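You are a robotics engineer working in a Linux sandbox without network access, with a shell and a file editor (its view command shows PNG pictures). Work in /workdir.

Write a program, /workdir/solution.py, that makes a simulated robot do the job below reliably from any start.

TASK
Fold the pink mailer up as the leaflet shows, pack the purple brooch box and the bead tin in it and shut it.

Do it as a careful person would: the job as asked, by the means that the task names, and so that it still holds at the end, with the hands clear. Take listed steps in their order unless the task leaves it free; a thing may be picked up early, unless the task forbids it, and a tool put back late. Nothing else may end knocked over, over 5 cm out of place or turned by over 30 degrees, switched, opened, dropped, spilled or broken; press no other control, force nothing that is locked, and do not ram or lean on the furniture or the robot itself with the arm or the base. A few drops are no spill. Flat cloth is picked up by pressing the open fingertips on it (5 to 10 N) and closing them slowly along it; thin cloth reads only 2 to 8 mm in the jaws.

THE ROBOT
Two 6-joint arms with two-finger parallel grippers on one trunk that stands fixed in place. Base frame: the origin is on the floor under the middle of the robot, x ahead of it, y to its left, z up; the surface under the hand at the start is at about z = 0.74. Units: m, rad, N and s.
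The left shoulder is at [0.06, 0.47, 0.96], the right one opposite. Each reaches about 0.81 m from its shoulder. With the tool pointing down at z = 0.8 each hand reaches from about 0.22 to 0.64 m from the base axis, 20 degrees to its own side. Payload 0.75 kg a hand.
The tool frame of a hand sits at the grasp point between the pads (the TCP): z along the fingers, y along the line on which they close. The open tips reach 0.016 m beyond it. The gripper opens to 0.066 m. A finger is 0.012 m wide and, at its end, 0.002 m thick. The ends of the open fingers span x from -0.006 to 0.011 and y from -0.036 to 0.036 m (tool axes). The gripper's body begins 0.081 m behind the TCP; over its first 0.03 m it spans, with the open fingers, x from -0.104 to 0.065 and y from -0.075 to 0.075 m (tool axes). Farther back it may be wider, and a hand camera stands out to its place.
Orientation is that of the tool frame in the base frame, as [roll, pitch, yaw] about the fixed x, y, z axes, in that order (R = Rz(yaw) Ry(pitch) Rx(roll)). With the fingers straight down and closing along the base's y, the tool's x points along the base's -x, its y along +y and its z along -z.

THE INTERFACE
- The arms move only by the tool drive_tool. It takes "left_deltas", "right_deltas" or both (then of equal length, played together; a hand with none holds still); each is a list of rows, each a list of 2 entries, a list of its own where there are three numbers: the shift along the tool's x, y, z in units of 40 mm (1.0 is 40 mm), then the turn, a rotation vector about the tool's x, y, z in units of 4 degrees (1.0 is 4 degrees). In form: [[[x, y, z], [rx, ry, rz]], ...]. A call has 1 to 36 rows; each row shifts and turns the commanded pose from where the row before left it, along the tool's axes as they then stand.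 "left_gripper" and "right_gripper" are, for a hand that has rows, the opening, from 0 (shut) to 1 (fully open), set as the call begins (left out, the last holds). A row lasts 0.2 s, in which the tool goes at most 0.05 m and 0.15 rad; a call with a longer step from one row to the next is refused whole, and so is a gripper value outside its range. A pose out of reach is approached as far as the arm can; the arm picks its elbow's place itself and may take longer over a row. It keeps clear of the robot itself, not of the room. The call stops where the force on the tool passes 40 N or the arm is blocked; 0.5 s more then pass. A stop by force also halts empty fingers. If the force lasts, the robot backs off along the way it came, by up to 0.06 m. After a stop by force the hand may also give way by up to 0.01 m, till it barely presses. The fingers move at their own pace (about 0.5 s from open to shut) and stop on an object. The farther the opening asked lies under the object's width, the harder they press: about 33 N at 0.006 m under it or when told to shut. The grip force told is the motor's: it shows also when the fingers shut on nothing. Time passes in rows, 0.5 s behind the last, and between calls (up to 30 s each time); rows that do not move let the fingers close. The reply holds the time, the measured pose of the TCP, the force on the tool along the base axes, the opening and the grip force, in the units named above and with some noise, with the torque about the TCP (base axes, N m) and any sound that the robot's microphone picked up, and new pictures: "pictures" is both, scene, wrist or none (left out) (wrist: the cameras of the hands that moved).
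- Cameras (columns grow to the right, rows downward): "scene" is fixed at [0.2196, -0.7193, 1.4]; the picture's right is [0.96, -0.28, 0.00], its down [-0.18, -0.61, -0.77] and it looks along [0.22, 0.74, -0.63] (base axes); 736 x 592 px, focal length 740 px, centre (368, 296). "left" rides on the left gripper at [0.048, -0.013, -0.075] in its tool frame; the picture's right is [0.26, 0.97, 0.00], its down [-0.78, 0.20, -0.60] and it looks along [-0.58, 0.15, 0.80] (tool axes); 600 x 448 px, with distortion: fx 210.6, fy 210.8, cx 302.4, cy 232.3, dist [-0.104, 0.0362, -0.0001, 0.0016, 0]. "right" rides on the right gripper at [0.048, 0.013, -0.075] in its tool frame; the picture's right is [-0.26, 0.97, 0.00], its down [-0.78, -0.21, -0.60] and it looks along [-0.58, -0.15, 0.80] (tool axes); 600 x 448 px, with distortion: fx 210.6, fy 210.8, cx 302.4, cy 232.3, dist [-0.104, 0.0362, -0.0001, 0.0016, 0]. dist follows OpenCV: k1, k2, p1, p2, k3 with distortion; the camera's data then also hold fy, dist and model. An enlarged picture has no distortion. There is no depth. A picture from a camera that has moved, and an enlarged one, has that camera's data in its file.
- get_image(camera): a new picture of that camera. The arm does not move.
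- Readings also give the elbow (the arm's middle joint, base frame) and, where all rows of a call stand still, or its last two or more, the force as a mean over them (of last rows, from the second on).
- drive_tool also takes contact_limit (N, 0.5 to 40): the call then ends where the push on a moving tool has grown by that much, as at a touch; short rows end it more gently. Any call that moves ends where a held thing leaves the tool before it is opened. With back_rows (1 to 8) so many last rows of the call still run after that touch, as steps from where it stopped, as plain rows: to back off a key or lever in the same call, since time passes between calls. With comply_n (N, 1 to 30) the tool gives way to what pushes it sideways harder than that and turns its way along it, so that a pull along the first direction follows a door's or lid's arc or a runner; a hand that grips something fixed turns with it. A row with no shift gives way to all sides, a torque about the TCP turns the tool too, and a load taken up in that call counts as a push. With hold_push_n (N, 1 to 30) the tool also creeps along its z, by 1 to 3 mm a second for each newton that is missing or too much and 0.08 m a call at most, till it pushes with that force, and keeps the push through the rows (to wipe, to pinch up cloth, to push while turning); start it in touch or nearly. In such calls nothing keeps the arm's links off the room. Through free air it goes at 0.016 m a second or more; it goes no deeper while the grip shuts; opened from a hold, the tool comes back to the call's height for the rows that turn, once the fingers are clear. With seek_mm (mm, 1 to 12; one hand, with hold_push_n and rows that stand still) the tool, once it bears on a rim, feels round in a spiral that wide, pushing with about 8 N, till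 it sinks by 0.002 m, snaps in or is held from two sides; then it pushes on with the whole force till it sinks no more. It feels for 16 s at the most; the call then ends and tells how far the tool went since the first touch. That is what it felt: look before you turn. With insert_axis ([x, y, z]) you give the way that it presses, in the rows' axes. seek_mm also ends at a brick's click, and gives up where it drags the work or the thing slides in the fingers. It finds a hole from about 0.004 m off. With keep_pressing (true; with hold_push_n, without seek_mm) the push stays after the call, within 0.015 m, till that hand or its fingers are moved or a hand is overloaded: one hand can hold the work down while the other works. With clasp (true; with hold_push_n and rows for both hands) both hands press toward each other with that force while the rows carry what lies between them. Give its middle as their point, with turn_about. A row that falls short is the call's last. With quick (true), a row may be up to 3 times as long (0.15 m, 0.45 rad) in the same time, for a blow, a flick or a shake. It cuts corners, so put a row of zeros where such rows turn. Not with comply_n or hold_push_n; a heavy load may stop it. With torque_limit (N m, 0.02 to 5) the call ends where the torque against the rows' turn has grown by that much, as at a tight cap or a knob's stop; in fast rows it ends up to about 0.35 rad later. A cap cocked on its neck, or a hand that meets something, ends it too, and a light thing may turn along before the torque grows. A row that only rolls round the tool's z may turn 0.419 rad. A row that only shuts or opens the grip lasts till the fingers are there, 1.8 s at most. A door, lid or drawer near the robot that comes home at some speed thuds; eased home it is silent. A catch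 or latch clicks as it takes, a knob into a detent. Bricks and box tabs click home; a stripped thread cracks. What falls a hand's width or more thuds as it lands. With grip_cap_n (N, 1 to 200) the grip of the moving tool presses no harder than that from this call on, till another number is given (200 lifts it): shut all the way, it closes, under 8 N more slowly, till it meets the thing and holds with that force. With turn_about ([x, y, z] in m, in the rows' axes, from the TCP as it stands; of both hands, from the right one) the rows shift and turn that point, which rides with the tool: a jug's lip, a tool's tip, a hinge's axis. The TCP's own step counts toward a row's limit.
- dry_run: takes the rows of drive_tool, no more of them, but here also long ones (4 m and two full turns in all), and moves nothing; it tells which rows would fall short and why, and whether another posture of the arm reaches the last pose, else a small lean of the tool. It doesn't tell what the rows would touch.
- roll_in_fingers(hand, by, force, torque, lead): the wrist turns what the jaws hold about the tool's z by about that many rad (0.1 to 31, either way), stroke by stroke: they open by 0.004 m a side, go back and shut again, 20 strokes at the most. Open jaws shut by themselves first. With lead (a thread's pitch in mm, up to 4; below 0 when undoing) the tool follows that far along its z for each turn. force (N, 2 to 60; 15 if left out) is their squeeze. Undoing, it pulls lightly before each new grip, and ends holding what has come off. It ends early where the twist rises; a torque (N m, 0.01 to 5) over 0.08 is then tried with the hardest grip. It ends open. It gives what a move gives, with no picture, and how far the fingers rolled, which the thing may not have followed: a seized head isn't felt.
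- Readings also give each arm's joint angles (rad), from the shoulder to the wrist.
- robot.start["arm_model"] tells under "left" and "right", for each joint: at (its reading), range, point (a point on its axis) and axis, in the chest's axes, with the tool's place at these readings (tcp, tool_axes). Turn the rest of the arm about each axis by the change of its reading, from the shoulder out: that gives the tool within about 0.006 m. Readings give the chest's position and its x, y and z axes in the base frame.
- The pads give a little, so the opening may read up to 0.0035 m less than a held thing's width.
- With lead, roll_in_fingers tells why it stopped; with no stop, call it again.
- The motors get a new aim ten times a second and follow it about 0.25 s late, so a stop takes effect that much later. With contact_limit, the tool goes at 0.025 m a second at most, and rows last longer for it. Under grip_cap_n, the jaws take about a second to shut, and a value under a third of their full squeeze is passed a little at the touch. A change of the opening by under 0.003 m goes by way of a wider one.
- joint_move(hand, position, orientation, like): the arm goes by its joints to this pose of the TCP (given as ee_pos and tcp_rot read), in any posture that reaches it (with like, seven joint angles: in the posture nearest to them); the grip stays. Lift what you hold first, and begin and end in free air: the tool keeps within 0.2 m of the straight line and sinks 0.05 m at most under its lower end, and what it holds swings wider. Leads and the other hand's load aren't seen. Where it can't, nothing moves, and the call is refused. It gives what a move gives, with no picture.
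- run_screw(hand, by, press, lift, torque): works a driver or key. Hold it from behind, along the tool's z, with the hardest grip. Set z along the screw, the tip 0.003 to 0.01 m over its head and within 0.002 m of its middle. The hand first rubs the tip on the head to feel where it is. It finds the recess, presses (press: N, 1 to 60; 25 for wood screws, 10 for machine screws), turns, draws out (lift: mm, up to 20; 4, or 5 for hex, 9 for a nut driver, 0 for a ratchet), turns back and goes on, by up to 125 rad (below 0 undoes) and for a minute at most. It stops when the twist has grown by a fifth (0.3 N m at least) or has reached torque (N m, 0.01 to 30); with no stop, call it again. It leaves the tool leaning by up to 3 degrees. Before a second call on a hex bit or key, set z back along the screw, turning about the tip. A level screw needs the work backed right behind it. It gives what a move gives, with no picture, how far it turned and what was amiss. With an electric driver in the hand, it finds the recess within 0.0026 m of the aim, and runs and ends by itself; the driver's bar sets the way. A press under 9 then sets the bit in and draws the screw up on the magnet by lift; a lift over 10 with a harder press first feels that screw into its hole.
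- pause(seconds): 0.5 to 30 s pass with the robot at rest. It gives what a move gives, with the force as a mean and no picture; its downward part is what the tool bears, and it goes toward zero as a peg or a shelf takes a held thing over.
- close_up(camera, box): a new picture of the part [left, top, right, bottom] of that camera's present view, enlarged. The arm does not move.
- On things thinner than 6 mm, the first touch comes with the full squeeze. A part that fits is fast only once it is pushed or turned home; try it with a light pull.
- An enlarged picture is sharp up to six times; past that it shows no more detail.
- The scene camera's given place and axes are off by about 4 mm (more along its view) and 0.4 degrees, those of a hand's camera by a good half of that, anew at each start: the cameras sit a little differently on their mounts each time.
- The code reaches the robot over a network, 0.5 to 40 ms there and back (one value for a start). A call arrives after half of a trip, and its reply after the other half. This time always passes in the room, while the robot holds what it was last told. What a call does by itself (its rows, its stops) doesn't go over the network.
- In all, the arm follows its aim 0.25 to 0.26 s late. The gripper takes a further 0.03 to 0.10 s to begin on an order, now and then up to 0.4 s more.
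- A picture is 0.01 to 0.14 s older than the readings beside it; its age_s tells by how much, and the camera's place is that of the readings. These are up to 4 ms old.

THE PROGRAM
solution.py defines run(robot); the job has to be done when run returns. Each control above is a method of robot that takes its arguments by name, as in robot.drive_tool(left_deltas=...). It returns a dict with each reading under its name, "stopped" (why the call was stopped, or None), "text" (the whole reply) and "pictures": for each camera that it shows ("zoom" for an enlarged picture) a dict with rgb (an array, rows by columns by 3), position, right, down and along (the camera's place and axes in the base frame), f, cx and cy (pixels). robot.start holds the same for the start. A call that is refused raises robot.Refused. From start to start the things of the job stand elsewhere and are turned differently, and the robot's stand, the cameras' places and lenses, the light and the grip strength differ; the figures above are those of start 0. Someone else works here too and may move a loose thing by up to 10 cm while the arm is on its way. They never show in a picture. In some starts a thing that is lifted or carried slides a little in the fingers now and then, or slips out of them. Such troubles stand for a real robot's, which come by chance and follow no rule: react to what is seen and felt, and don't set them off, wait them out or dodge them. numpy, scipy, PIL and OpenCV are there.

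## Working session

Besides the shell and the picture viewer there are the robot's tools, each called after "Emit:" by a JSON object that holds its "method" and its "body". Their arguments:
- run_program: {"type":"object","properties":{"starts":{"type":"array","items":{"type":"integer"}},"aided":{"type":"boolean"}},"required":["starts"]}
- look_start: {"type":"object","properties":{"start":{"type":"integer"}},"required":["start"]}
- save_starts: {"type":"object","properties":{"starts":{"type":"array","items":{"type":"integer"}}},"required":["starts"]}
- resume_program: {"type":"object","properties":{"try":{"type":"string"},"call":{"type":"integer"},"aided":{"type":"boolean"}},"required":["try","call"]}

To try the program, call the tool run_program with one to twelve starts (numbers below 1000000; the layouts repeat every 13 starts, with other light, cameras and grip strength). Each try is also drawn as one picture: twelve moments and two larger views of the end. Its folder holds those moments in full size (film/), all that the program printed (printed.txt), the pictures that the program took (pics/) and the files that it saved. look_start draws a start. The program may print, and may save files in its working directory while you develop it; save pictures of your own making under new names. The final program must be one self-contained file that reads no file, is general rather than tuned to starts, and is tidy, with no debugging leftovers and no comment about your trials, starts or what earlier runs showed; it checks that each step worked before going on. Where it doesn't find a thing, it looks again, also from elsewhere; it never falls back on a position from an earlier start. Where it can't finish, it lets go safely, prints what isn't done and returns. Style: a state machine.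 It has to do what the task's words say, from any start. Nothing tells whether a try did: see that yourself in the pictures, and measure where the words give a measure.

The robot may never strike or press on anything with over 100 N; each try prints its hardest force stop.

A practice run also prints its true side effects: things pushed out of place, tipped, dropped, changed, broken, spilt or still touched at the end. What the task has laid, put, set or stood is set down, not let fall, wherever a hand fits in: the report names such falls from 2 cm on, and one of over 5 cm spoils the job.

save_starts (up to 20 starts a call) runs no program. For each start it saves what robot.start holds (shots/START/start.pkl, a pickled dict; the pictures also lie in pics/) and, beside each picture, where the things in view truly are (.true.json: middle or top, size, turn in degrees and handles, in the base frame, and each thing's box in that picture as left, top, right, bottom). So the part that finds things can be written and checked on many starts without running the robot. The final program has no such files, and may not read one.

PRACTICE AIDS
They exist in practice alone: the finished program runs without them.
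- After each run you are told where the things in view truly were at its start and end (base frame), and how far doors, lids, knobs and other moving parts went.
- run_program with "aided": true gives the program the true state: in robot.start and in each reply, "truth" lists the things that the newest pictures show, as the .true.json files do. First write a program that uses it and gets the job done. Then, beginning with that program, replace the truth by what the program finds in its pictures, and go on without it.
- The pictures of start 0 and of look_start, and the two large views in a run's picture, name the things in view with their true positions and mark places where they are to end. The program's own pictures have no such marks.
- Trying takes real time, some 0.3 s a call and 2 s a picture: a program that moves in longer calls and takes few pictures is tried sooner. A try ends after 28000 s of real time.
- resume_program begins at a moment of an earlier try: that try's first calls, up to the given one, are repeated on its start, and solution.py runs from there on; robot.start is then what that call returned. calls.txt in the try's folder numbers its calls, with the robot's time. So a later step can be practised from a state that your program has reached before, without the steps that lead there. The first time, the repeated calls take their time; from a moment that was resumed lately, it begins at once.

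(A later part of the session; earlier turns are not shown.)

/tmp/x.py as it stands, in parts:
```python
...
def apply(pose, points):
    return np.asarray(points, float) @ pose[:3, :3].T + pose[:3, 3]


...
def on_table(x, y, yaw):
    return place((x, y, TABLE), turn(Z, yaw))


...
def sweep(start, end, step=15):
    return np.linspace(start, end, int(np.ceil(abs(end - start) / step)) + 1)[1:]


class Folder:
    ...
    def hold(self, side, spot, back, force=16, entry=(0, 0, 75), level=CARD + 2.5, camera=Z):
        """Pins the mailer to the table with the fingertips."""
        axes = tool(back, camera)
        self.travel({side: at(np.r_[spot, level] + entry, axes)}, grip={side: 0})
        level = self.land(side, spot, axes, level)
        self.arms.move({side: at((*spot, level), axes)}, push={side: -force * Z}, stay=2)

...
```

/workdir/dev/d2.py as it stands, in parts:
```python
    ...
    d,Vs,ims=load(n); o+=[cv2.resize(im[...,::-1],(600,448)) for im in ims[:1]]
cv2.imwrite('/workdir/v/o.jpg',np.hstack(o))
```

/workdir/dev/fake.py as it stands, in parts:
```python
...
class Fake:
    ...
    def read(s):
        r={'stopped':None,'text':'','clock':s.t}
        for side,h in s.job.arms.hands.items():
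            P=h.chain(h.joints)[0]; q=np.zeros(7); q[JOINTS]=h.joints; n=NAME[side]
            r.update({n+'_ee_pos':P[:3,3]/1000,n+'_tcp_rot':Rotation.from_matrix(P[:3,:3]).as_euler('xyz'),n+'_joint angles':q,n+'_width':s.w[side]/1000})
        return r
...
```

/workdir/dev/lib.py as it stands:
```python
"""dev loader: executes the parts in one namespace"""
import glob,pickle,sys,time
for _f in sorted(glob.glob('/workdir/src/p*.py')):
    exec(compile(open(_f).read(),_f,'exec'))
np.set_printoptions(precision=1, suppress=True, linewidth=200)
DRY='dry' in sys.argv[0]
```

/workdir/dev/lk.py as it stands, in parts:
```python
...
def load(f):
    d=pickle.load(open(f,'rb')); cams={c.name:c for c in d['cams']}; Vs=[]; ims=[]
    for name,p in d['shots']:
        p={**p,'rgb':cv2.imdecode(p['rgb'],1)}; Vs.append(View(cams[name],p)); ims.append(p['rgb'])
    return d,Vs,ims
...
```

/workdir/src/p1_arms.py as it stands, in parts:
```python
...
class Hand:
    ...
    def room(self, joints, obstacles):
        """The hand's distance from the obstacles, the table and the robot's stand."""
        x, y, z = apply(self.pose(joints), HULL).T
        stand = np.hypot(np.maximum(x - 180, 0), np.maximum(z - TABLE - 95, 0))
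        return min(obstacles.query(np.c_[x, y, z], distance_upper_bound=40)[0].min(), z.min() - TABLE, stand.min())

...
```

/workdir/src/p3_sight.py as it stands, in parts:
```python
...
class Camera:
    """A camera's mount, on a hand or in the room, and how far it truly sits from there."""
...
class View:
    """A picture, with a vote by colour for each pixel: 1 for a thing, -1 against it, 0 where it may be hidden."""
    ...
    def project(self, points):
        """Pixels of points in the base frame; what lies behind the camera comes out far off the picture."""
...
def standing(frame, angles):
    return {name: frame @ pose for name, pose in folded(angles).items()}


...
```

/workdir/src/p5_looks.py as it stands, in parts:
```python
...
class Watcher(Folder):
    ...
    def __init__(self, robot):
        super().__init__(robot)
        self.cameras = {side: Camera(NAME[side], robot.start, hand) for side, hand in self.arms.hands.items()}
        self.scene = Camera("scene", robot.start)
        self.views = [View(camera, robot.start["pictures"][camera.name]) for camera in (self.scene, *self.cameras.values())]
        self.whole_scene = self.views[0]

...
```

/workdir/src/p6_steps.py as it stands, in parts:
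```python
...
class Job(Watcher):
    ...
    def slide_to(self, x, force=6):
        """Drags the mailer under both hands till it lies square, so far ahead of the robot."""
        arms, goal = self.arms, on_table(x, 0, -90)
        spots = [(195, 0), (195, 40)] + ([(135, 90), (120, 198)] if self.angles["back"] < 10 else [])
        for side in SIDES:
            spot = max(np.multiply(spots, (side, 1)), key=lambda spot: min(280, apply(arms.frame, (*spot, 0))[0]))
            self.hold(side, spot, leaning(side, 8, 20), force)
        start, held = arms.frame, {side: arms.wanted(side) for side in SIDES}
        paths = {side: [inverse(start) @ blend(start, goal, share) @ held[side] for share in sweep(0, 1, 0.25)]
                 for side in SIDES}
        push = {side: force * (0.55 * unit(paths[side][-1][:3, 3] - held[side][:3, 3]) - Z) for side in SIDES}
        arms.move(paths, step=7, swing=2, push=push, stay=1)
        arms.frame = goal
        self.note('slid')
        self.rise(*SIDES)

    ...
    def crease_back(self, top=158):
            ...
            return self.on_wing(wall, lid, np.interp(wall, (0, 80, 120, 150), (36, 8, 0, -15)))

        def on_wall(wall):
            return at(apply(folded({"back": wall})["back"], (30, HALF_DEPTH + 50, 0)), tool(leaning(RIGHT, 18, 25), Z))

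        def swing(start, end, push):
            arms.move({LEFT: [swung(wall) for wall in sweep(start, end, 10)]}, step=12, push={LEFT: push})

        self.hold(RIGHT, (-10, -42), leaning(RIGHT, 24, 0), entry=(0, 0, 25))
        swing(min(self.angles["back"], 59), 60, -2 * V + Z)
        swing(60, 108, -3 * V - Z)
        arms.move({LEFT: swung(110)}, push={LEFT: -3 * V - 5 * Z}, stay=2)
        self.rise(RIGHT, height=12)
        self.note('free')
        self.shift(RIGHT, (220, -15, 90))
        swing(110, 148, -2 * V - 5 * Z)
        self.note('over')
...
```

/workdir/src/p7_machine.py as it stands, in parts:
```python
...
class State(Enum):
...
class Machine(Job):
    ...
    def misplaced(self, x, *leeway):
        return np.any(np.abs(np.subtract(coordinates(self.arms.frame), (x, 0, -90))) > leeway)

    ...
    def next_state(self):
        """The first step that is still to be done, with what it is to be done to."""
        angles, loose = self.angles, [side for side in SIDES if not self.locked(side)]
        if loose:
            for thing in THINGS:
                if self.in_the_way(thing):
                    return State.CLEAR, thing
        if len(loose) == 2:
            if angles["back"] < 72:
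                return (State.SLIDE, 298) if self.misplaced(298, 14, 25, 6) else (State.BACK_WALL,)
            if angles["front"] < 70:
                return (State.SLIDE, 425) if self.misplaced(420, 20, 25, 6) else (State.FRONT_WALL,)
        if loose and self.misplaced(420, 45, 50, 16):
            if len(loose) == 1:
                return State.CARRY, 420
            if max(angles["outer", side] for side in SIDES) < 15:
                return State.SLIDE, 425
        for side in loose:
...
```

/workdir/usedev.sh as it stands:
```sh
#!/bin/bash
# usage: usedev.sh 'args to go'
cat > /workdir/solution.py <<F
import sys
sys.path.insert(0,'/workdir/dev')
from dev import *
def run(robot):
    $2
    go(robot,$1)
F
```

Emit:
{"method": "run_program", "body": {"starts": [0,7], "aided": true}}

```text
start 0: the program ran to its end; ended at 156 s after 161 calls; force stops 0; side effects: none; picture: runs/060_start0/film.png
truly, at the start (base frame, m): pink mailer middle [0.333, 0.057, 0.741], turned -123.0 degrees; purple brooch box middle [0.285, 0.367, 0.749], turned 43.0 degrees; pink mailer inside top [0.337, 0.055, 0.743], turned -123.0 degrees; bead tin middle [0.316, -0.266, 0.748], turned -38.0 degrees; pink mailer right back ear middle [0.343, -0.095, 0.741], turned to 0.0 degrees (shut 90.0, open 0.0); pink mailer left inner wall middle [0.44, 0.222, 0.741], turned to 0.0 degrees (shut 90.0, open 0.0); pink mailer left wall top middle [0.422, 0.194, 0.741], turned to 0.0 degrees (shut 90.0, open 0.0); pink mailer right outer wall middle [0.263, -0.051, 0.741], turned to 0.0 degrees (shut 90.0, open 0.0); pink mailer right wall top middle [0.245, -0.079, 0.741], turned to 0.0 degrees (shut 90.0, open 0.0); pink mailer left outer wall middle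 [0.404, 0.166, 0.741], turned to 0.0 degrees (shut 90.0, open 0.0); pink mailer right lid wing middle [0.428, -0.135, 0.741], turned to 0.0 degrees (shut 90.0, open 0.0); pink mailer back wall middle [0.411, 0.007, 0.741], turned to -0.0 degrees (shut 90.0, open 0.0); pink mailer right inner wall middle [0.227, -0.107, 0.741], turned to 0.0 degrees (shut 90.0, open 0.0); pink mailer left front ear middle [0.324, 0.209, 0.741], turned to -0.0 degrees (shut 90.0, open 0.0); pink mailer lid middle [0.487, -0.042, 0.741], turned to -0.0 degrees (shut 90.0, open 0.0); pink mailer right front ear middle [0.191, 0.004, 0.741], turned to -0.0 degrees (shut 90.0, open 0.0)
truly, at the end (base frame, m): pink mailer middle [0.311, 0.009, 0.742], turned -95.0 degrees; purple brooch box middle [0.402, 0.394, 0.749], turned 1.0 degrees; pink mailer inside top [0.315, 0.009, 0.743], turned -95.0 degrees; bead tin middle [0.399, -0.4, 0.748], turned -1.0 degrees; pink mailer left front ear middle [0.231, 0.139, 0.742], turned to 0.0 degrees (shut 90.0, open 0.0); pink mailer right front ear middle [0.211, -0.105, 0.742], turned to 0.0 degrees (shut 90.0, open 0.0); pink mailer right wall top middle [0.298, -0.153, 0.742], turned to 0.0 degrees (shut 90.0, open 0.0); pink mailer right outer wall middle [0.301, -0.119, 0.742], turned to 0.0 degrees (shut 90.0, open 0.0); pink mailer right inner wall middle [0.295, -0.186, 0.742], turned to 0.0 degrees (shut 90.0, open 0.0); pink mailer left outer wall middle [0.322, 0.138, 0.742], turned to 0.0 degrees (shut 90.0, open 0.0); pink mailer front wall middle [0.22, 0.017, 0.742], turned to 0.0 degrees (shut 90.0, open 0.0); pink mailer left wall top middle [0.325, 0.171, 0.742], turned to -0.1 degrees (shut 90.0, open 0.0); pink mailer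 left inner wall middle [0.328, 0.205, 0.742], turned to 0.1 degrees (shut 90.0, open 0.0); pink mailer right back ear middle [0.392, -0.12, 0.742], turned to -0.0 degrees (shut 90.0, open 0.0); pink mailer left back ear middle [0.412, 0.124, 0.742], turned to 0.0 degrees (shut 90.0, open 0.0); pink mailer back wall middle [0.403, 0.002, 0.742], turned to -0.0 degrees (shut 90.0, open 0.0)
truly, parts that move: pink mailer right back ear turns from 90 (shut) to 0 (open) degrees: 0 at the start, -0.1 to 0 on the way, -0 at the end; pink mailer left inner wall turns from 90 (shut) to 0 (open) degrees: 0 at the start, 0 to 0.1 on the way, 0.1 at the end; pink mailer left wall top turns from 90 (shut) to 0 (open) degrees: 0 at the start, -0.1 to 0 on the way, -0.1 at the end; pink mailer right outer wall turns from 90 (shut) to 0 (open) degrees: 0 at the start, 0 to 0 on the way, 0 at the end; pink mailer right wall top turns from 90 (shut) to 0 (open) degrees: 0 at the start, 0 to 0 on the way, 0 at the end; pink mailer left outer wall turns from 90 (shut) to 0 (open) degrees: 0 at the start, 0 to 0 on the way, 0 at the end; pink mailer right lid wing turns from 90 (shut) to 0 (open) degrees: 0 at the start, 0 to 0 on the way, 0 at the end; pink mailer back wall turns from 90 (shut) to 0 (open) degrees: -0 at the start, -0 to -0 on the way, -0 at the end

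start 7: the program ran to its end; ended at 129 s after 69 calls; force stops 0; side effects: none; picture: runs/060_start7/film.png
truly, at the start (base frame, m): pink mailer middle [0.296, 0.024, 0.741], turned -61.0 degrees; purple brooch box middle [0.365, 0.389, 0.749], turned 16.0 degrees; pink mailer inside top [0.299, 0.026, 0.743], turned -61.0 degrees; bead tin middle [0.531, -0.259, 0.748], turned 104.0 degrees; pink mailer left back ear middle [0.316, 0.175, 0.741], turned to 0.0 degrees (shut 90.0, open 0.0); pink mailer left outer wall middle [0.233, 0.137, 0.741], turned to 0.0 degrees (shut 90.0, open 0.0); pink mailer back wall middle [0.376, 0.069, 0.741], turned to -0.0 degrees (shut 90.0, open 0.0); pink mailer left lid wing middle [0.403, 0.209, 0.741], turned to 0.0 degrees (shut 90.0, open 0.0); pink mailer left wall top middle [0.217, 0.166, 0.741], turned to 0.0 degrees (shut 90.0, open 0.0); pink mailer left inner wall middle [0.2, 0.195, 0.741], turned to 0.0 degrees (shut 90.0, open 0.0); pink mailer lid middle [0.455, 0.113, 0.741], turned to -0.0 degrees (shut 90.0, open 0.0); pink mailer left front ear middle [0.157, 0.087, 0.741], turned to -0.0 degrees (shut 90.0, open 0.0); pink mailer front wall middle [0.216, -0.021, 0.741], turned to 0.0 degrees (shut 90.0, open 0.0); pink mailer tuck flap middle [0.531, 0.155, 0.741], turned to -0.0 degrees (shut 90.0, open 0.0); pink mailer right back ear middle [0.435, -0.039, 0.741], turned to 0.0 degrees (shut 90.0, open 0.0); pink mailer right lid wing middle [0.51, 0.017, 0.741], turned to 0.0 degrees (shut 90.0, open 0.0)
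truly, at the end (base frame, m): pink mailer middle [0.304, -0.001, 0.742], turned -86.0 degrees; purple brooch box middle [0.365, 0.389, 0.749], turned 16.0 degrees; pink mailer inside top [0.308, -0.001, 0.743], turned -86.0 degrees; bead tin middle [0.399, -0.395, 0.748], turned -179.0 degrees; pink mailer right front ear middle [0.222, -0.13, 0.742], turned to 0.0 degrees (shut 90.0, open 0.0); pink mailer left front ear middle [0.204, 0.114, 0.742], turned to 0.1 degrees (shut 90.0, open 0.0); pink mailer left outer wall middle [0.294, 0.128, 0.742], turned to 0.0 degrees (shut 90.0, open 0.0); pink mailer left wall top middle [0.291, 0.161, 0.742], turned to 0.0 degrees (shut 90.0, open 0.0); pink mailer right outer wall middle [0.313, -0.13, 0.742], turned to -0.0 degrees (shut 90.0, open 0.0); pink mailer left inner wall middle [0.289, 0.195, 0.742], turned to 0.0 degrees (shut 90.0, open 0.0); pink mailer right wall top middle [0.316, -0.163, 0.742], turned to -0.1 degrees (shut 90.0, open 0.0); pink mailer front wall middle [0.212, -0.008, 0.742], turned to 0.1 degrees (shut 90.0, open 0.0); pink mailer right inner wall middle [0.318, -0.197, 0.742], turned to 0.1 degrees (shut 90.0, open 0.0); pink mailer left back ear middle [0.385, 0.128, 0.742], turned to -0.0 degrees (shut 90.0, open 0.0); pink mailer right back ear middle [0.403, -0.116, 0.742], turned to 0.0 degrees (shut 90.0, open 0.0); pink mailer back wall middle [0.396, 0.006, 0.742], turned to -0.0 degrees (shut 90.0, open 0.0)
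truly, parts that move: pink mailer left back ear turns from 90 (shut) to 0 (open) degrees: 0 at the start, -0.1 to 0 on the way, -0 at the end; pink mailer left outer wall turns from 90 (shut) to 0 (open) degrees: 0 at the start, 0 to 0 on the way, 0 at the end; pink mailer back wall turns from 90 (shut) to 0 (open) degrees: -0 at the start, -0 to -0 on the way, -0 at the end; pink mailer left lid wing turns from 90 (shut) to 0 (open) degrees: 0 at the start, 0 to 0.1 on the way, 0.1 at the end; pink mailer left wall top turns from 90 (shut) to 0 (open) degrees: 0 at the start, 0 to 0 on the way, 0 at the end; pink mailer left inner wall turns from 90 (shut) to 0 (open) degrees: 0 at the start, 0 to 0 on the way, 0 at the end; pink mailer lid turns from 90 (shut) to 0 (open) degrees: -0 at the start, -0 to -0 on the way, 0 at the end; pink mailer left front ear turns from 90 (shut) to 0 (open) degrees: -0 at the start, -0 to 0.1 on the way, 0.1 at the end
```

```bash
cd /workdir; head -16 runs/060_start0/out.txt | cut -c1-150; for s in 0 7; do grep -A8 SLIDE runs/060_start$s/out.txt; done
```

```text
1 10 [0.4 0 0.9] [0 0 1] x=255 stand 3 ow 2 (row 2: the arm would meet the robot's body; short by 0.004 m and 0.0 rad; no clear posture rea
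1 -200 [0.1 0 1 ] [0 0 1] x=248 stand 0 ow 2 (row 2: the arm would meet the robot's body; short by 0.003 m and 0.0 rad; no clear posture rea
-1 200 [-0.1 0 1 ] [0 0 1] x=248 stand 0 w 2 (row 2: the arm would meet the robot's body; short by 0.004 m and 0.0 rad; no clear posture reac
-1 300 [0 -0.2 1 ] [-1 -0 -0] x=271 stand 1 w 2 (row 2: the arm would meet the robot's body; short by 0.007 m and 0.0 rad; no clear posture reac
-1 300 [0 0.2 1 ] [1 0 0] x=225 stand 1 w 2 (row 2: the arm would meet the robot's body; short by 0.004 m and 0.0 rad; no clear posture reac
-1 300 [0 0.2 1 ] [0 1 0] x=192 stand 0 w 2 (row 2: the arm would meet the robot's body; short by 0.006 m and 0.0 rad; no clear posture reac
-1 300 [0 0.6 1 ] [0 1 0] x=176 stand 0 w 2 (row 2: the arm would meet the robot's body; short by 0.006 m and 0.0 rad; no clear posture reac
-1 300 [0 0.8 1 ] [1 0 0] x=205 stand 0 w 2 (row 2: the arm would meet the robot's body; short by 0.004 m and 0.0 rad; no clear posture reac
-1 300 [0 1.2 1 ] [0 0 1] x=166 stand 0 w 2 (row 2: the arm would meet the robot's body; short by 0.006 m and 0.0 rad; no clear posture reac
1 -300 [0 0.7 1 ] [0 0 1] x=172 stand 0 ow 2 (row 2: the arm would meet the robot's body; short by 0.009 m and 0.0 rad; no clear posture rea
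1 -300 [0 1.2 1 ] [0 0 1] x=166 stand 0 ow 2 (row 2: the arm would meet the robot's body; short by 0.006 m and 0.0 rad; no clear posture rea
1 -300 [0.3 0 1 ] [-0 -1 -0] x=235 stand 0 ow 2 (row 2: the arm would meet the robot's body; short by 0.004 m and 0.0 rad; no clear posture rea
-1 420 [0 1 1] [0 0 1] x=169 stand 0 w 2 (row 2: the arm would meet the robot's body; short by 0.004 m and 0.0 rad; no clear posture reac
every row is in reach
[0 2s] SURVEY
 [33 54s] survey minshare 0.87 D[-2.6 1 0.3] [-0.5 -0 -0.5 2.3 2.1 3.5][3.2 4.3 -1.7] [-0.5 0 -0.2 2.9 -2.6 -1.3][-9.7 -1.4 -0.4]
[63 114s] SLIDE 298
 [73 145s] slid dM[-11 12 -5] |l [-196 -3 2] e[-1.1 -2.7 -0.6] w0 |r [134 90 2] e[-0.9 0.2 0.3] w0
 [81 156s] look [308 10 -94] q93 err[0 0.1 -0.3]
[81 156s] BACK_WALL
halted
[51 88s] SLIDE 298
 [61 118s] slid dM[1 6 4] |l [-135 92 2] e[0 1.6 -0.5] w0 |r [198 -2 3] e[2.9 -2.4 -0.2] w0
 [69 128s] look [304 -0 -86] q92 err[0.4 0.5 -0 ]
[69 128s] BACK_WALL
halted
```

```bash
cd /workdir && cat > dev/d9.py <<'E'
from lib import *
o=[]
for k in range(13):
    st=pickle.load(open(f'/workdir/shots/{k}/start.pkl','rb')); v=View(Camera('scene',st),st['pictures']['scene'])
    y,x=np.meshgrid(np.arange(450,-330,-2.),np.arange(760,400,-2.))
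    im=cv2.remap(st['pictures']['scene']['rgb'][...,::-1].copy(),v.project(np.dstack([x,y,0*x+TABLE])).astype(np.float32),None,cv2.INTER_LINEAR)
    for n,P in standing(on_table(305,0,-90),{}).items():
        for p in apply(P,RIMS[n][:,:3]): cv2.circle(im,(int((450-p[1])/2),int((760-p[0])/2)),1,(0,160,0),-1)
    cv2.putText(im,str(k),(5,170),0,.7,(255,0,0),2); o.append(im)
o+=[0*im]*2
cv2.imwrite('/workdir/v/o.jpg',np.vstack([np.hstack(o[i:i+3]) for i in range(0,15,3)]))
E
python dev/d9.py
```

```text
(no output)
```

View /workdir/v/o.jpg

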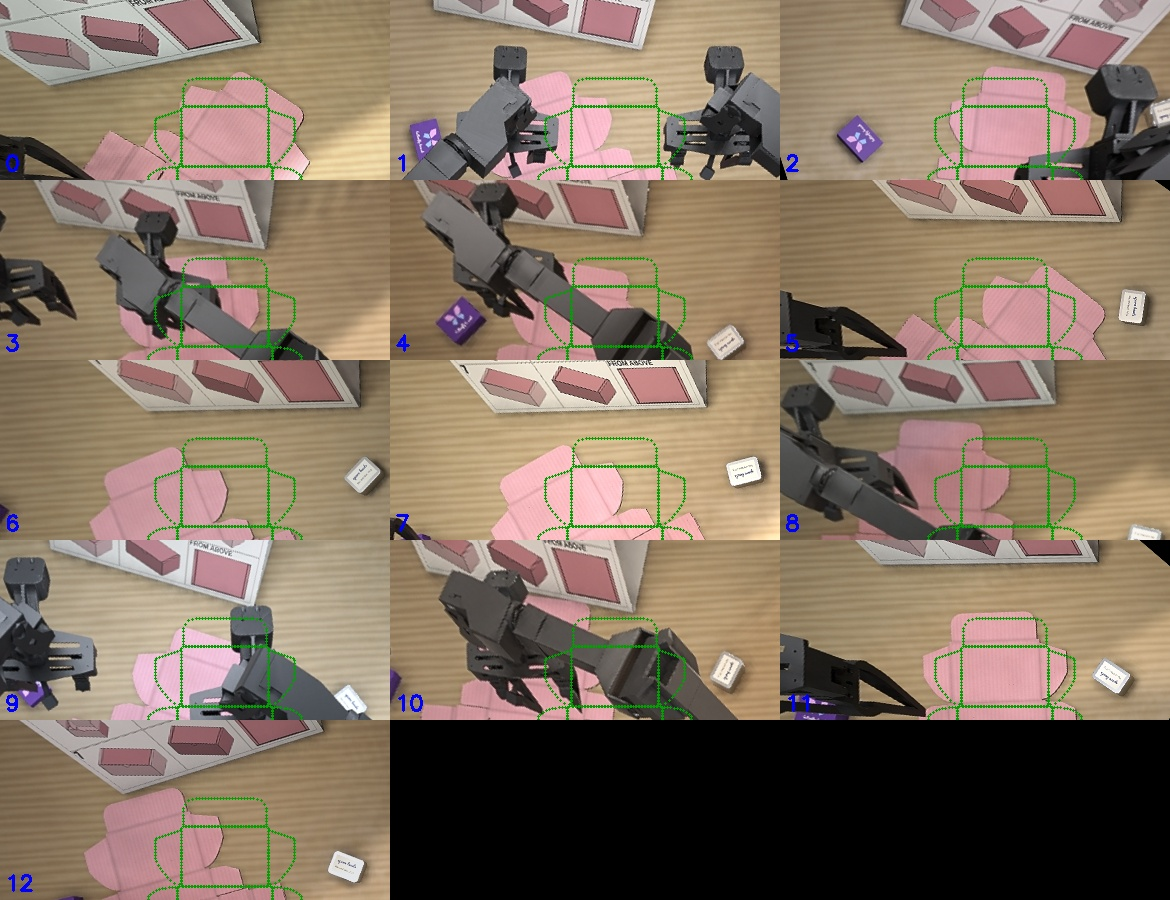

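```bash
cd /workdir && python - <<'E'
p='src/p6_steps.py'; s=open(p).read()
s=s.replace("for share in sweep(0, 1, 0.25)]","for share in sweep(0, 1.12, 0.25)]")
s=s.replace('''till it lies square, so far ahead of the robot."""
        arms, goal = self.arms, on_table(x, 0, -90)
        spots''','''till it lies square, so far ahead of the robot; it trails a little."""
        arms, goal = self.arms, on_table(x, 0, -90)
        spots''')
s=s.replace("self.hold(RIGHT, (-10, -42), leaning","self.hold(RIGHT, (-10, -36), leaning")
open(p,'w').write(s)
p='src/p7_machine.py'; s=open(p).read()
s=s.replace("(State.SLIDE, 298) if self.misplaced(298, 14, 25, 6)","(State.SLIDE, 305) if self.misplaced(306, 11, 25, 6)")
open(p,'w').write(s)
p='src/p1_arms.py'; s=open(p).read()
s=s.replace("np.maximum(x - 180, 0), np.maximum(z - TABLE - 95, 0)","np.maximum(x - 174, 0), np.maximum(z - TABLE - 95, 0)")
open(p,'w').write(s)
E
./usedev.sh ""
```

```text
(no output)
```

Emit:
{"method": "run_program", "body": {"starts": [0,4,7,10], "aided": true}}

```text
start 0: the program ran to its end; ended at 748 s after 461 calls; force stops 0; side effects: none; picture: runs/061_start0/film.png
truly, at the start (base frame, m): pink mailer middle [0.333, 0.057, 0.741], turned -123.0 degrees; purple brooch box middle [0.285, 0.367, 0.749], turned 43.0 degrees; pink mailer inside top [0.337, 0.055, 0.743], turned -123.0 degrees; bead tin middle [0.316, -0.266, 0.748], turned -38.0 degrees; pink mailer right back ear middle [0.343, -0.095, 0.741], turned to 0.0 degrees (shut 90.0, open 0.0); pink mailer left inner wall middle [0.44, 0.222, 0.741], turned to 0.0 degrees (shut 90.0, open 0.0); pink mailer left wall top middle [0.422, 0.194, 0.741], turned to 0.0 degrees (shut 90.0, open 0.0); pink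 mailer right outer wall middle [0.263, -0.051, 0.741], turned to 0.0 degrees (shut 90.0, open 0.0); pink mailer right wall top middle [0.245, -0.079, 0.741], turned to 0.0 degrees (shut 90.0, open 0.0); pink mailer left outer wall middle [0.404, 0.166, 0.741], turned to 0.0 degrees (shut 90.0, open 0.0); pink mailer right lid wing middle [0.428, -0.135, 0.741], turned to 0.0 degrees (shut 90.0, open 0.0); pink mailer back wall middle [0.411, 0.007, 0.741], turned to -0.0 degrees (shut 90.0, open 0.0); pink mailer right inner wall middle [0.227, -0.107, 0.741], turned to 0.0 degrees (shut 90.0, open 0.0); pink mailer left front ear middle [0.324, 0.209, 0.741], turned to -0.0 degrees (shut 90.0, open 0.0); pink mailer lid middle [0.487, -0.042, 0.741], turned to -0.0 degrees (shut 90.0, open 0.0); pink mailer right front ear middle [0.191, 0.004, 0.741], turned to -0.0 degrees (shut 90.0, open 0.0)
truly, at the end (base frame, m): pink mailer middle [0.435, 0.0, 0.742], turned -92.0 degrees; purple brooch box middle [0.402, 0.393, 0.749], turned 0.0 degrees; pink mailer inside top [0.439, 0.0, 0.743], turned -92.0 degrees; bead tin middle [0.402, -0.399, 0.748], turned -1.0 degrees; pink mailer right lid wing middle [0.517, -0.112, 0.861], turned to -0.2 degrees (shut 90.0, open 0.0); pink mailer left lid wing middle [0.52, 0.107, 0.862], turned to 5.5 degrees (shut 90.0, open 0.0); pink mailer tuck flap middle [0.536, -0.003, 0.945], turned to 0.2 degrees (shut 90.0, open 0.0); pink mailer right front ear middle [0.341, -0.12, 0.742], turned to 0.3 degrees (shut 90.0, open 0.0); pink mailer left front ear middle [0.347, 0.125, 0.742], turned to 0.7 degrees (shut 90.0, open 0.0); pink mailer lid middle [0.519, -0.002, 0.86], turned to -0.0 degrees (shut 90.0, open 0.0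); pink mailer right wall top middle [0.43, -0.163, 0.742], turned to -0.1 degrees (shut 90.0, open 0.0); pink mailer right inner wall middle [0.429, -0.196, 0.741], turned to 0.1 degrees (shut 90.0, open 0.0); pink mailer right outer wall middle [0.431, -0.129, 0.742], turned to 0.0 degrees (shut 90.0, open 0.0); pink mailer left wall top middle [0.439, 0.163, 0.742], turned to -0.1 degrees (shut 90.0, open 0.0); pink mailer left outer wall middle [0.438, 0.129, 0.742], turned to 0.0 degrees (shut 90.0, open 0.0); pink mailer left inner wall middle [0.44, 0.196, 0.742], turned to 0.1 degrees (shut 90.0, open 0.0)
truly, parts that move: pink mailer right back ear turns from 90 (shut) to 0 (open) degrees: 0 at the start, -32.4 to 0.6 on the way, -14.2 at the end; pink mailer left inner wall turns from 90 (shut) to 0 (open) degrees: 0 at the start, 0 to 0.2 on the way, 0.1 at the end; pink mailer left wall top turns from 90 (shut) to 0 (open) degrees: 0 at the start, -0.2 to 0.2 on the way, -0.1 at the end; pink mailer right outer wall turns from 90 (shut) to 0 (open) degrees: 0 at the start, 0 to 0.9 on the way, 0 at the end; pink mailer right wall top turns from 90 (shut) to 0 (open) degrees: 0 at the start, -0.1 to 0 on the way, -0.1 at the end; pink mailer left outer wall turns from 90 (shut) to 0 (open) degrees: 0 at the start, -0.1 to 1.4 on the way, 0 at the end; pink mailer right lid wing turns from 90 (shut) to 0 (open) degrees: 0 at the start, -0.3 to 0.6 on the way, -0.2 at the end; pink mailer back wall turns from 90 (shut) to 0 (open) degrees: -0 at the start, -0.1 to 149.3 on the way, 79 at the end
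Trying to raise the front wall: the edge of a flap slips from the fingertip.
Trying to raise the front wall: the edge of a flap slips from the fingertip.
Trying to raise the front wall: the edge of a flap slips from the fingertip.
Trying to raise the front wall: the edge of a flap slips from the fingertip.
Trying to raise the front wall: the edge of a flap slips from the fingertip.
GIVE UP I could not raise the front wall

start 4: the program ran to its end; ended at 811 s after 448 calls; force stops 2, the hardest at 40 N; side effects: none; picture: runs/061_start4/film.png
truly, at the start (base frame, m): pink mailer middle [0.295, 0.099, 0.741], turned -100.0 degrees; purple brooch box middle [0.475, 0.299, 0.749], turned -45.0 degrees; pink mailer inside top [0.299, 0.098, 0.743], turned -100.0 degrees; bead tin middle [0.43, -0.227, 0.748], turned 126.0 degrees; pink mailer right back ear middle [0.364, -0.037, 0.741], turned to 0.0 degrees (shut 90.0, open 0.0); pink mailer right outer wall middle [0.274, -0.028, 0.741], turned to 0.0 degrees (shut 90.0, open 0.0); pink mailer right wall top middle [0.268, -0.062, 0.741], turned to 0.0 degrees (shut 90.0, open 0.0); pink mailer left back ear middle [0.405, 0.204, 0.741], turned to 0.0 degrees (shut 90.0, open 0.0); pink mailer right inner wall middle [0.262, -0.094, 0.741], turned to 0.0 degrees (shut 90.0, open 0.0); pink mailer right lid wing middle [0.458, -0.04, 0.741], turned to 0.0 degrees (shut 90.0, open 0.0); pink mailer left inner wall middle [0.328, 0.292, 0.741], turned to 0.0 degrees (shut 90.0, open 0.0); pink mailer left lid wing middle [0.495, 0.176, 0.741], turned to 0.0 degrees (shut 90.0, open 0.0); pink mailer left wall top middle [0.323, 0.259, 0.741], turned to 0.0 degrees (shut 90.0,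 open 0.0); pink mailer back wall middle [0.386, 0.083, 0.741], turned to -0.0 degrees (shut 90.0, open 0.0); pink mailer left outer wall middle [0.317, 0.226, 0.741], turned to 0.0 degrees (shut 90.0, open 0.0); pink mailer lid middle [0.475, 0.068, 0.741], turned to -0.0 degrees (shut 90.0, open 0.0)
truly, at the end (base frame, m): pink mailer middle [0.411, -0.003, 0.741], turned -101.0 degrees; purple brooch box middle [0.405, 0.438, 0.749], turned -1.0 degrees; pink mailer inside top [0.415, -0.003, 0.743], turned -101.0 degrees; bead tin middle [0.401, -0.396, 0.748], turned 1.0 degrees; pink mailer right lid wing middle [0.457, -0.123, 0.863], turned to 0.1 degrees (shut 90.0, open 0.0); pink mailer tuck flap middle [0.483, -0.017, 0.949], turned to 0.1 degrees (shut 90.0, open 0.0); pink mailer left lid wing middle [0.498, 0.092, 0.863], turned to 4.1 degrees (shut 90.0, open 0.0); pink mailer left inner wall middle [0.432, 0.103, 0.802], turned to 72.7 degrees (shut 90.0, open 0.0); pink mailer right front ear middle [0.311, -0.103, 0.77], turned to -35.3 degrees (shut 90.0, open 0.0); pink mailer left wall top middle [0.437, 0.132, 0.792], turned to 43.9 degrees (shut 90.0, open 0.0); pink mailer left front ear middle [0.395, 0.099, 0.771], turned to 85.7 degrees (shut 90.0, open 0.0); pink mailer lid middle [0.478, -0.016, 0.862], turned to -0.1 degrees (shut 90.0, open 0.0); pink mailer left outer wall middle [0.434, 0.113, 0.765], turned to 49.6 degrees (shut 90.0, open 0.0); pink mailer right back ear middle [0.427, -0.106, 0.772], turned to 82.2 degrees (shut 90.0, open 0.0); pink mailer front wall middle [0.35, 0.009, 0.772], turned to 88.5 degrees (shut 90.0, open 0.0); pink mailer left back ear middle [0.465, 0.086, 0.772], turned to 84.1 degrees (shut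 90.0, open 0.0)
truly, parts that move: pink mailer right back ear turns from 90 (shut) to 0 (open) degrees: 0 at the start, -30.5 to 143 on the way, 82.2 at the end; pink mailer right outer wall turns from 90 (shut) to 0 (open) degrees: 0 at the start, 0 to 1 on the way, 0.4 at the end; pink mailer right wall top turns from 90 (shut) to 0 (open) degrees: 0 at the start, -0.1 to 0.1 on the way, -0.1 at the end; pink mailer left back ear turns from 90 (shut) to 0 (open) degrees: 0 at the start, -30.5 to 142 on the way, 84.1 at the end; pink mailer right inner wall turns from 90 (shut) to 0 (open) degrees: 0 at the start, 0 to 0.1 on the way, 0 at the end; pink mailer right lid wing turns from 90 (shut) to 0 (open) degrees: 0 at the start, 0 to 1.5 on the way, 0.1 at the end; pink mailer left inner wall turns from 90 (shut) to 0 (open) degrees: 0 at the start, 0 to 127.3 on the way, 72.7 at the end; pink mailer left lid wing turns from 90 (shut) to 0 (open) degrees: 0 at the start, -12.3 to 34.6 on the way, 4.1 at the end
Trying to roll the side walls over the ears: stopped in row 5 (left hand): the force on the tool passed its limit at 40 N (the readings are from after the stop); the commanded pose is now the measured one.
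Trying to roll the side walls over the ears: stopped in row 4 (left hand): the force on the tool passed its limit at 40 N (the readings are from after the stop); the commanded pose is now the measured one.
GIVE UP I could not roll the side walls over the ears

start 7: the program ran to its end; ended at 1181 s after 653 calls; force stops 2, the hardest at 40 N; side effects: none; picture: runs/061_start7/film.png
truly, at the start (base frame, m): pink mailer middle [0.296, 0.024, 0.741], turned -61.0 degrees; purple brooch box middle [0.365, 0.389, 0.749], turned 16.0 degrees; pink mailer inside top [0.299, 0.026, 0.743], turned -61.0 degrees; bead tin middle [0.531, -0.259, 0.748], turned 104.0 degrees; pink mailer left back ear middle [0.316, 0.175, 0.741], turned to 0.0 degrees (shut 90.0, open 0.0); pink mailer left outer wall middle [0.233, 0.137, 0.741], turned to 0.0 degrees (shut 90.0, open 0.0); pink mailer back wall middle [0.376, 0.069, 0.741], turned to -0.0 degrees (shut 90.0, open 0.0); pink mailer left lid wing middle [0.403, 0.209, 0.741], turned to 0.0 degrees (shut 90.0, open 0.0); pink mailer left wall top middle [0.217, 0.166, 0.741], turned to 0.0 degrees (shut 90.0, open 0.0); pink mailer left inner wall middle [0.2, 0.195, 0.741], turned to 0.0 degrees (shut 90.0, open 0.0); pink mailer lid middle [0.455, 0.113, 0.741], turned to -0.0 degrees (shut 90.0, open 0.0); pink mailer left front ear middle [0.157, 0.087, 0.741], turned to -0.0 degrees (shut 90.0, open 0.0); pink mailer front wall middle [0.216, -0.021, 0.741], turned to 0.0 degrees (shut 90.0, open 0.0); pink mailer tuck flap middle [0.531, 0.155, 0.741], turned to -0.0 degrees (shut 90.0, open 0.0); pink mailer right back ear middle [0.435, -0.039, 0.741], turned to 0.0 degrees (shut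 90.0, open 0.0); pink mailer right lid wing middle [0.51, 0.017, 0.741], turned to 0.0 degrees (shut 90.0, open 0.0)
truly, at the end (base frame, m): pink mailer middle [0.424, 0.002, 0.741], turned -93.0 degrees; purple brooch box middle [0.365, 0.389, 0.749], turned 16.0 degrees; pink mailer inside top [0.428, 0.002, 0.743], turned -93.0 degrees; bead tin middle [0.398, -0.396, 0.748], turned -180.0 degrees; pink mailer left lid wing middle [0.498, 0.107, 0.863], turned to 6.8 degrees (shut 90.0, open 0.0); pink mailer tuck flap middle [0.5, -0.003, 0.949], turned to 0.1 degrees (shut 90.0, open 0.0); pink mailer right lid wing middle [0.488, -0.112, 0.863], turned to 0.7 degrees (shut 90.0, open 0.0); pink mailer left inner wall middle [0.431, 0.113, 0.802], turned to 57.5 degrees (shut 90.0, open 0.0); pink mailer right front ear middle [0.336, -0.11, 0.768], turned to -38.3 degrees (shut 90.0, open 0.0); pink mailer left front ear middle [0.349, 0.123, 0.768], turned to -38.4 degrees (shut 90.0, open 0.0); pink mailer left wall top middle [0.433, 0.142, 0.789], turned to 56.6 degrees (shut 90.0, open 0.0); pink mailer lid middle [0.494, -0.002, 0.862], turned to 0.1 degrees (shut 90.0, open 0.0); pink mailer left outer wall middle [0.431, 0.121, 0.763], turned to 45.7 degrees (shut 90.0, open 0.0); pink mailer right back ear middle [0.455, -0.098, 0.773], turned to 82.8 degrees (shut 90.0, open 0.0); pink mailer left back ear middle [0.466, 0.093, 0.773], turned to 92.2 degrees (shut 90.0, open 0.0); pink mailer front wall middle [0.359, 0.006, 0.772], turned to 83.0 degrees (shut 90.0, open 0.0)
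truly, parts that move: pink mailer left back ear turns from 90 (shut) to 0 (open) degrees: 0 at the start, -40.6 to 160.9 on the way, 92.2 at the end; pink mailer left outer wall turns from 90 (shut) to 0 (open) degrees: 0 at the start, 0 to 89.9 on the way, 45.7 at the end; pink mailer back wall turns from 90 (shut) to 0 (open) degrees: -0 at the start, -0 to 151.6 on the way, 85.9 at the end; pink mailer left lid wing turns from 90 (shut) to 0 (open) degrees: 0 at the start, -11 to 39.7 on the way, 6.8 at the end; pink mailer left wall top turns from 90 (shut) to 0 (open) degrees: 0 at the start, -0.6 to 98.5 on the way, 56.6 at the end; pink mailer left inner wall turns from 90 (shut) to 0 (open) degrees: 0 at the start, -0.5 to 103.3 on the way, 57.5 at the end; pink mailer lid turns from 90 (shut) to 0 (open) degrees: -0 at the start, -10.1 to 7.5 on the way, 0.1 at the end; pink mailer left front ear turns from 90 (shut) to 0 (open) degrees: -0 at the start, -69.7 to 1.2 on the way, -38.4 at the end
Trying to raise the front wall: the edge of a flap slips from the fingertip.
Trying to raise the front wall: the edge of a flap slips from the fingertip.
Trying to roll the side walls over the ears: the edge of a flap slips from the fingertip.
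Trying to roll the side walls over the ears: stopped in row 5 (left hand): the force on the tool passed its limit at 40 N (the readings are from after the stop); the commanded pose is now the measured one.
Trying to roll the side walls over the ears: stopped in row 4 (left hand): the force on the tool passed its limit at 40 N (the readings are from after the stop); the commanded pose is now the measured one.
GIVE UP I could not roll the side walls over the ears

start 10: the program ran to its end; ended at 696 s after 440 calls; force stops 0; side effects: none; picture: runs/061_start10/film.png
truly, at the start (base frame, m): pink mailer middle [0.345, 0.169, 0.741], turned -97.0 degrees; purple brooch box middle [0.458, 0.47, 0.749], turned 156.0 degrees; pink mailer inside top [0.349, 0.168, 0.743], turned -97.0 degrees; bead tin middle [0.489, -0.223, 0.748], turned 153.0 degrees; pink mailer right inner wall middle [0.322, -0.026, 0.741], turned to 0.0 degrees (shut 90.0, open 0.0); pink mailer right wall top middle [0.326, 0.007, 0.741], turned to 0.0 degrees (shut 90.0, open 0.0); pink mailer right outer wall middle [0.33, 0.04, 0.741], turned to 0.0 degrees (shut 90.0, open 0.0); pink mailer right front ear middle [0.241, 0.058, 0.741], turned to -0.0 degrees (shut 90.0, open 0.0); pink mailer left outer wall middle [0.36, 0.297, 0.741], turned to 0.0 degrees (shut 90.0, open 0.0); pink mailer left wall top middle [0.364, 0.33, 0.741], turned to 0.0 degrees (shut 90.0, open 0.0); pink mailer left inner wall middle [0.368, 0.363, 0.741], turned to 0.0 degrees (shut 90.0, open 0.0); pink mailer right back ear middle [0.421, 0.037, 0.741], turned to 0.0 degrees (shut 90.0, open 0.0); pink mailer left back ear middle [0.449, 0.28, 0.741], turned to 0.0 degrees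 (shut 90.0, open 0.0); pink mailer left front ear middle [0.269, 0.301, 0.741], turned to -0.0 degrees (shut 90.0, open 0.0); pink mailer front wall middle [0.254, 0.179, 0.741], turned to 0.0 degrees (shut 90.0, open 0.0); pink mailer back wall middle [0.437, 0.158, 0.741], turned to -0.0 degrees (shut 90.0, open 0.0)
truly, at the end (base frame, m): pink mailer middle [0.429, 0.001, 0.741], turned -91.0 degrees; purple brooch box middle [0.458, 0.47, 0.749], turned 156.0 degrees; pink mailer inside top [0.433, 0.001, 0.743], turned -91.0 degrees; bead tin middle [0.401, -0.394, 0.748], turned 1.0 degrees; pink mailer right lid wing middle [0.506, -0.11, 0.862], turned to -0.9 degrees (shut 90.0, open 0.0); pink mailer left lid wing middle [0.508, 0.109, 0.863], turned to 6.0 degrees (shut 90.0, open 0.0); pink mailer tuck flap middle [0.521, -0.001, 0.947], turned to 0.2 degrees (shut 90.0, open 0.0); pink mailer left front ear middle [0.341, 0.126, 0.742], turned to 0.8 degrees (shut 90.0, open 0.0); pink mailer right front ear middle [0.336, -0.119, 0.742], turned to 0.2 degrees (shut 90.0, open 0.0); pink mailer lid middle [0.508, -0.001, 0.861], turned to -0.1 degrees (shut 90.0, open 0.0); pink mailer right wall top middle [0.425, -0.161, 0.742], turned to -0.1 degrees (shut 90.0, open 0.0); pink mailer right outer wall middle [0.426, -0.128, 0.742], turned to 0.0 degrees (shut 90.0, open 0.0); pink mailer right inner wall middle [0.424, -0.195, 0.741], turned to 0.1 degrees (shut 90.0, open 0.0); pink mailer left wall top middle [0.433, 0.164, 0.742], turned to -0.1 degrees (shut 90.0, open 0.0); pink mailer left outer wall middle [0.432, 0.13, 0.742], turned to 0.0 degrees (shut 90.0, open 0.0); pink mailer left inner wall middle [0.434, 0.197, 0.742], turned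 to 0.1 degrees (shut 90.0, open 0.0)
truly, parts that move: pink mailer right inner wall turns from 90 (shut) to 0 (open) degrees: 0 at the start, -0.1 to 0.2 on the way, 0.1 at the end; pink mailer right wall top turns from 90 (shut) to 0 (open) degrees: 0 at the start, -0.1 to 0.1 on the way, -0.1 at the end; pink mailer right outer wall turns from 90 (shut) to 0 (open) degrees: 0 at the start, -0.1 to 0.2 on the way, 0 at the end; pink mailer right front ear turns from 90 (shut) to 0 (open) degrees: -0 at the start, -0 to 0.2 on the way, 0.2 at the end; pink mailer left outer wall turns from 90 (shut) to 0 (open) degrees: 0 at the start, 0 to 3.6 on the way, 0 at the end; pink mailer left wall top turns from 90 (shut) to 0 (open) degrees: 0 at the start, -0.3 to 0.6 on the way, -0.1 at the end; pink mailer left inner wall turns from 90 (shut) to 0 (open) degrees: 0 at the start, 0 to 0.4 on the way, 0.1 at the end; pink mailer right back ear turns from 90 (shut) to 0 (open) degrees: 0 at the start, -42.6 to 0.4 on the way, -18.8 at the end
Trying to raise the front wall: the edge of a flap slips from the fingertip.
Trying to raise the front wall: the edge of a flap slips from the fingertip.
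Trying to raise the front wall: the edge of a flap slips from the fingertip.
Trying to raise the front wall: the edge of a flap slips from the fingertip.
Trying to raise the front wall: the edge of a flap slips from the fingertip.
GIVE UP I could not raise the front wall
```

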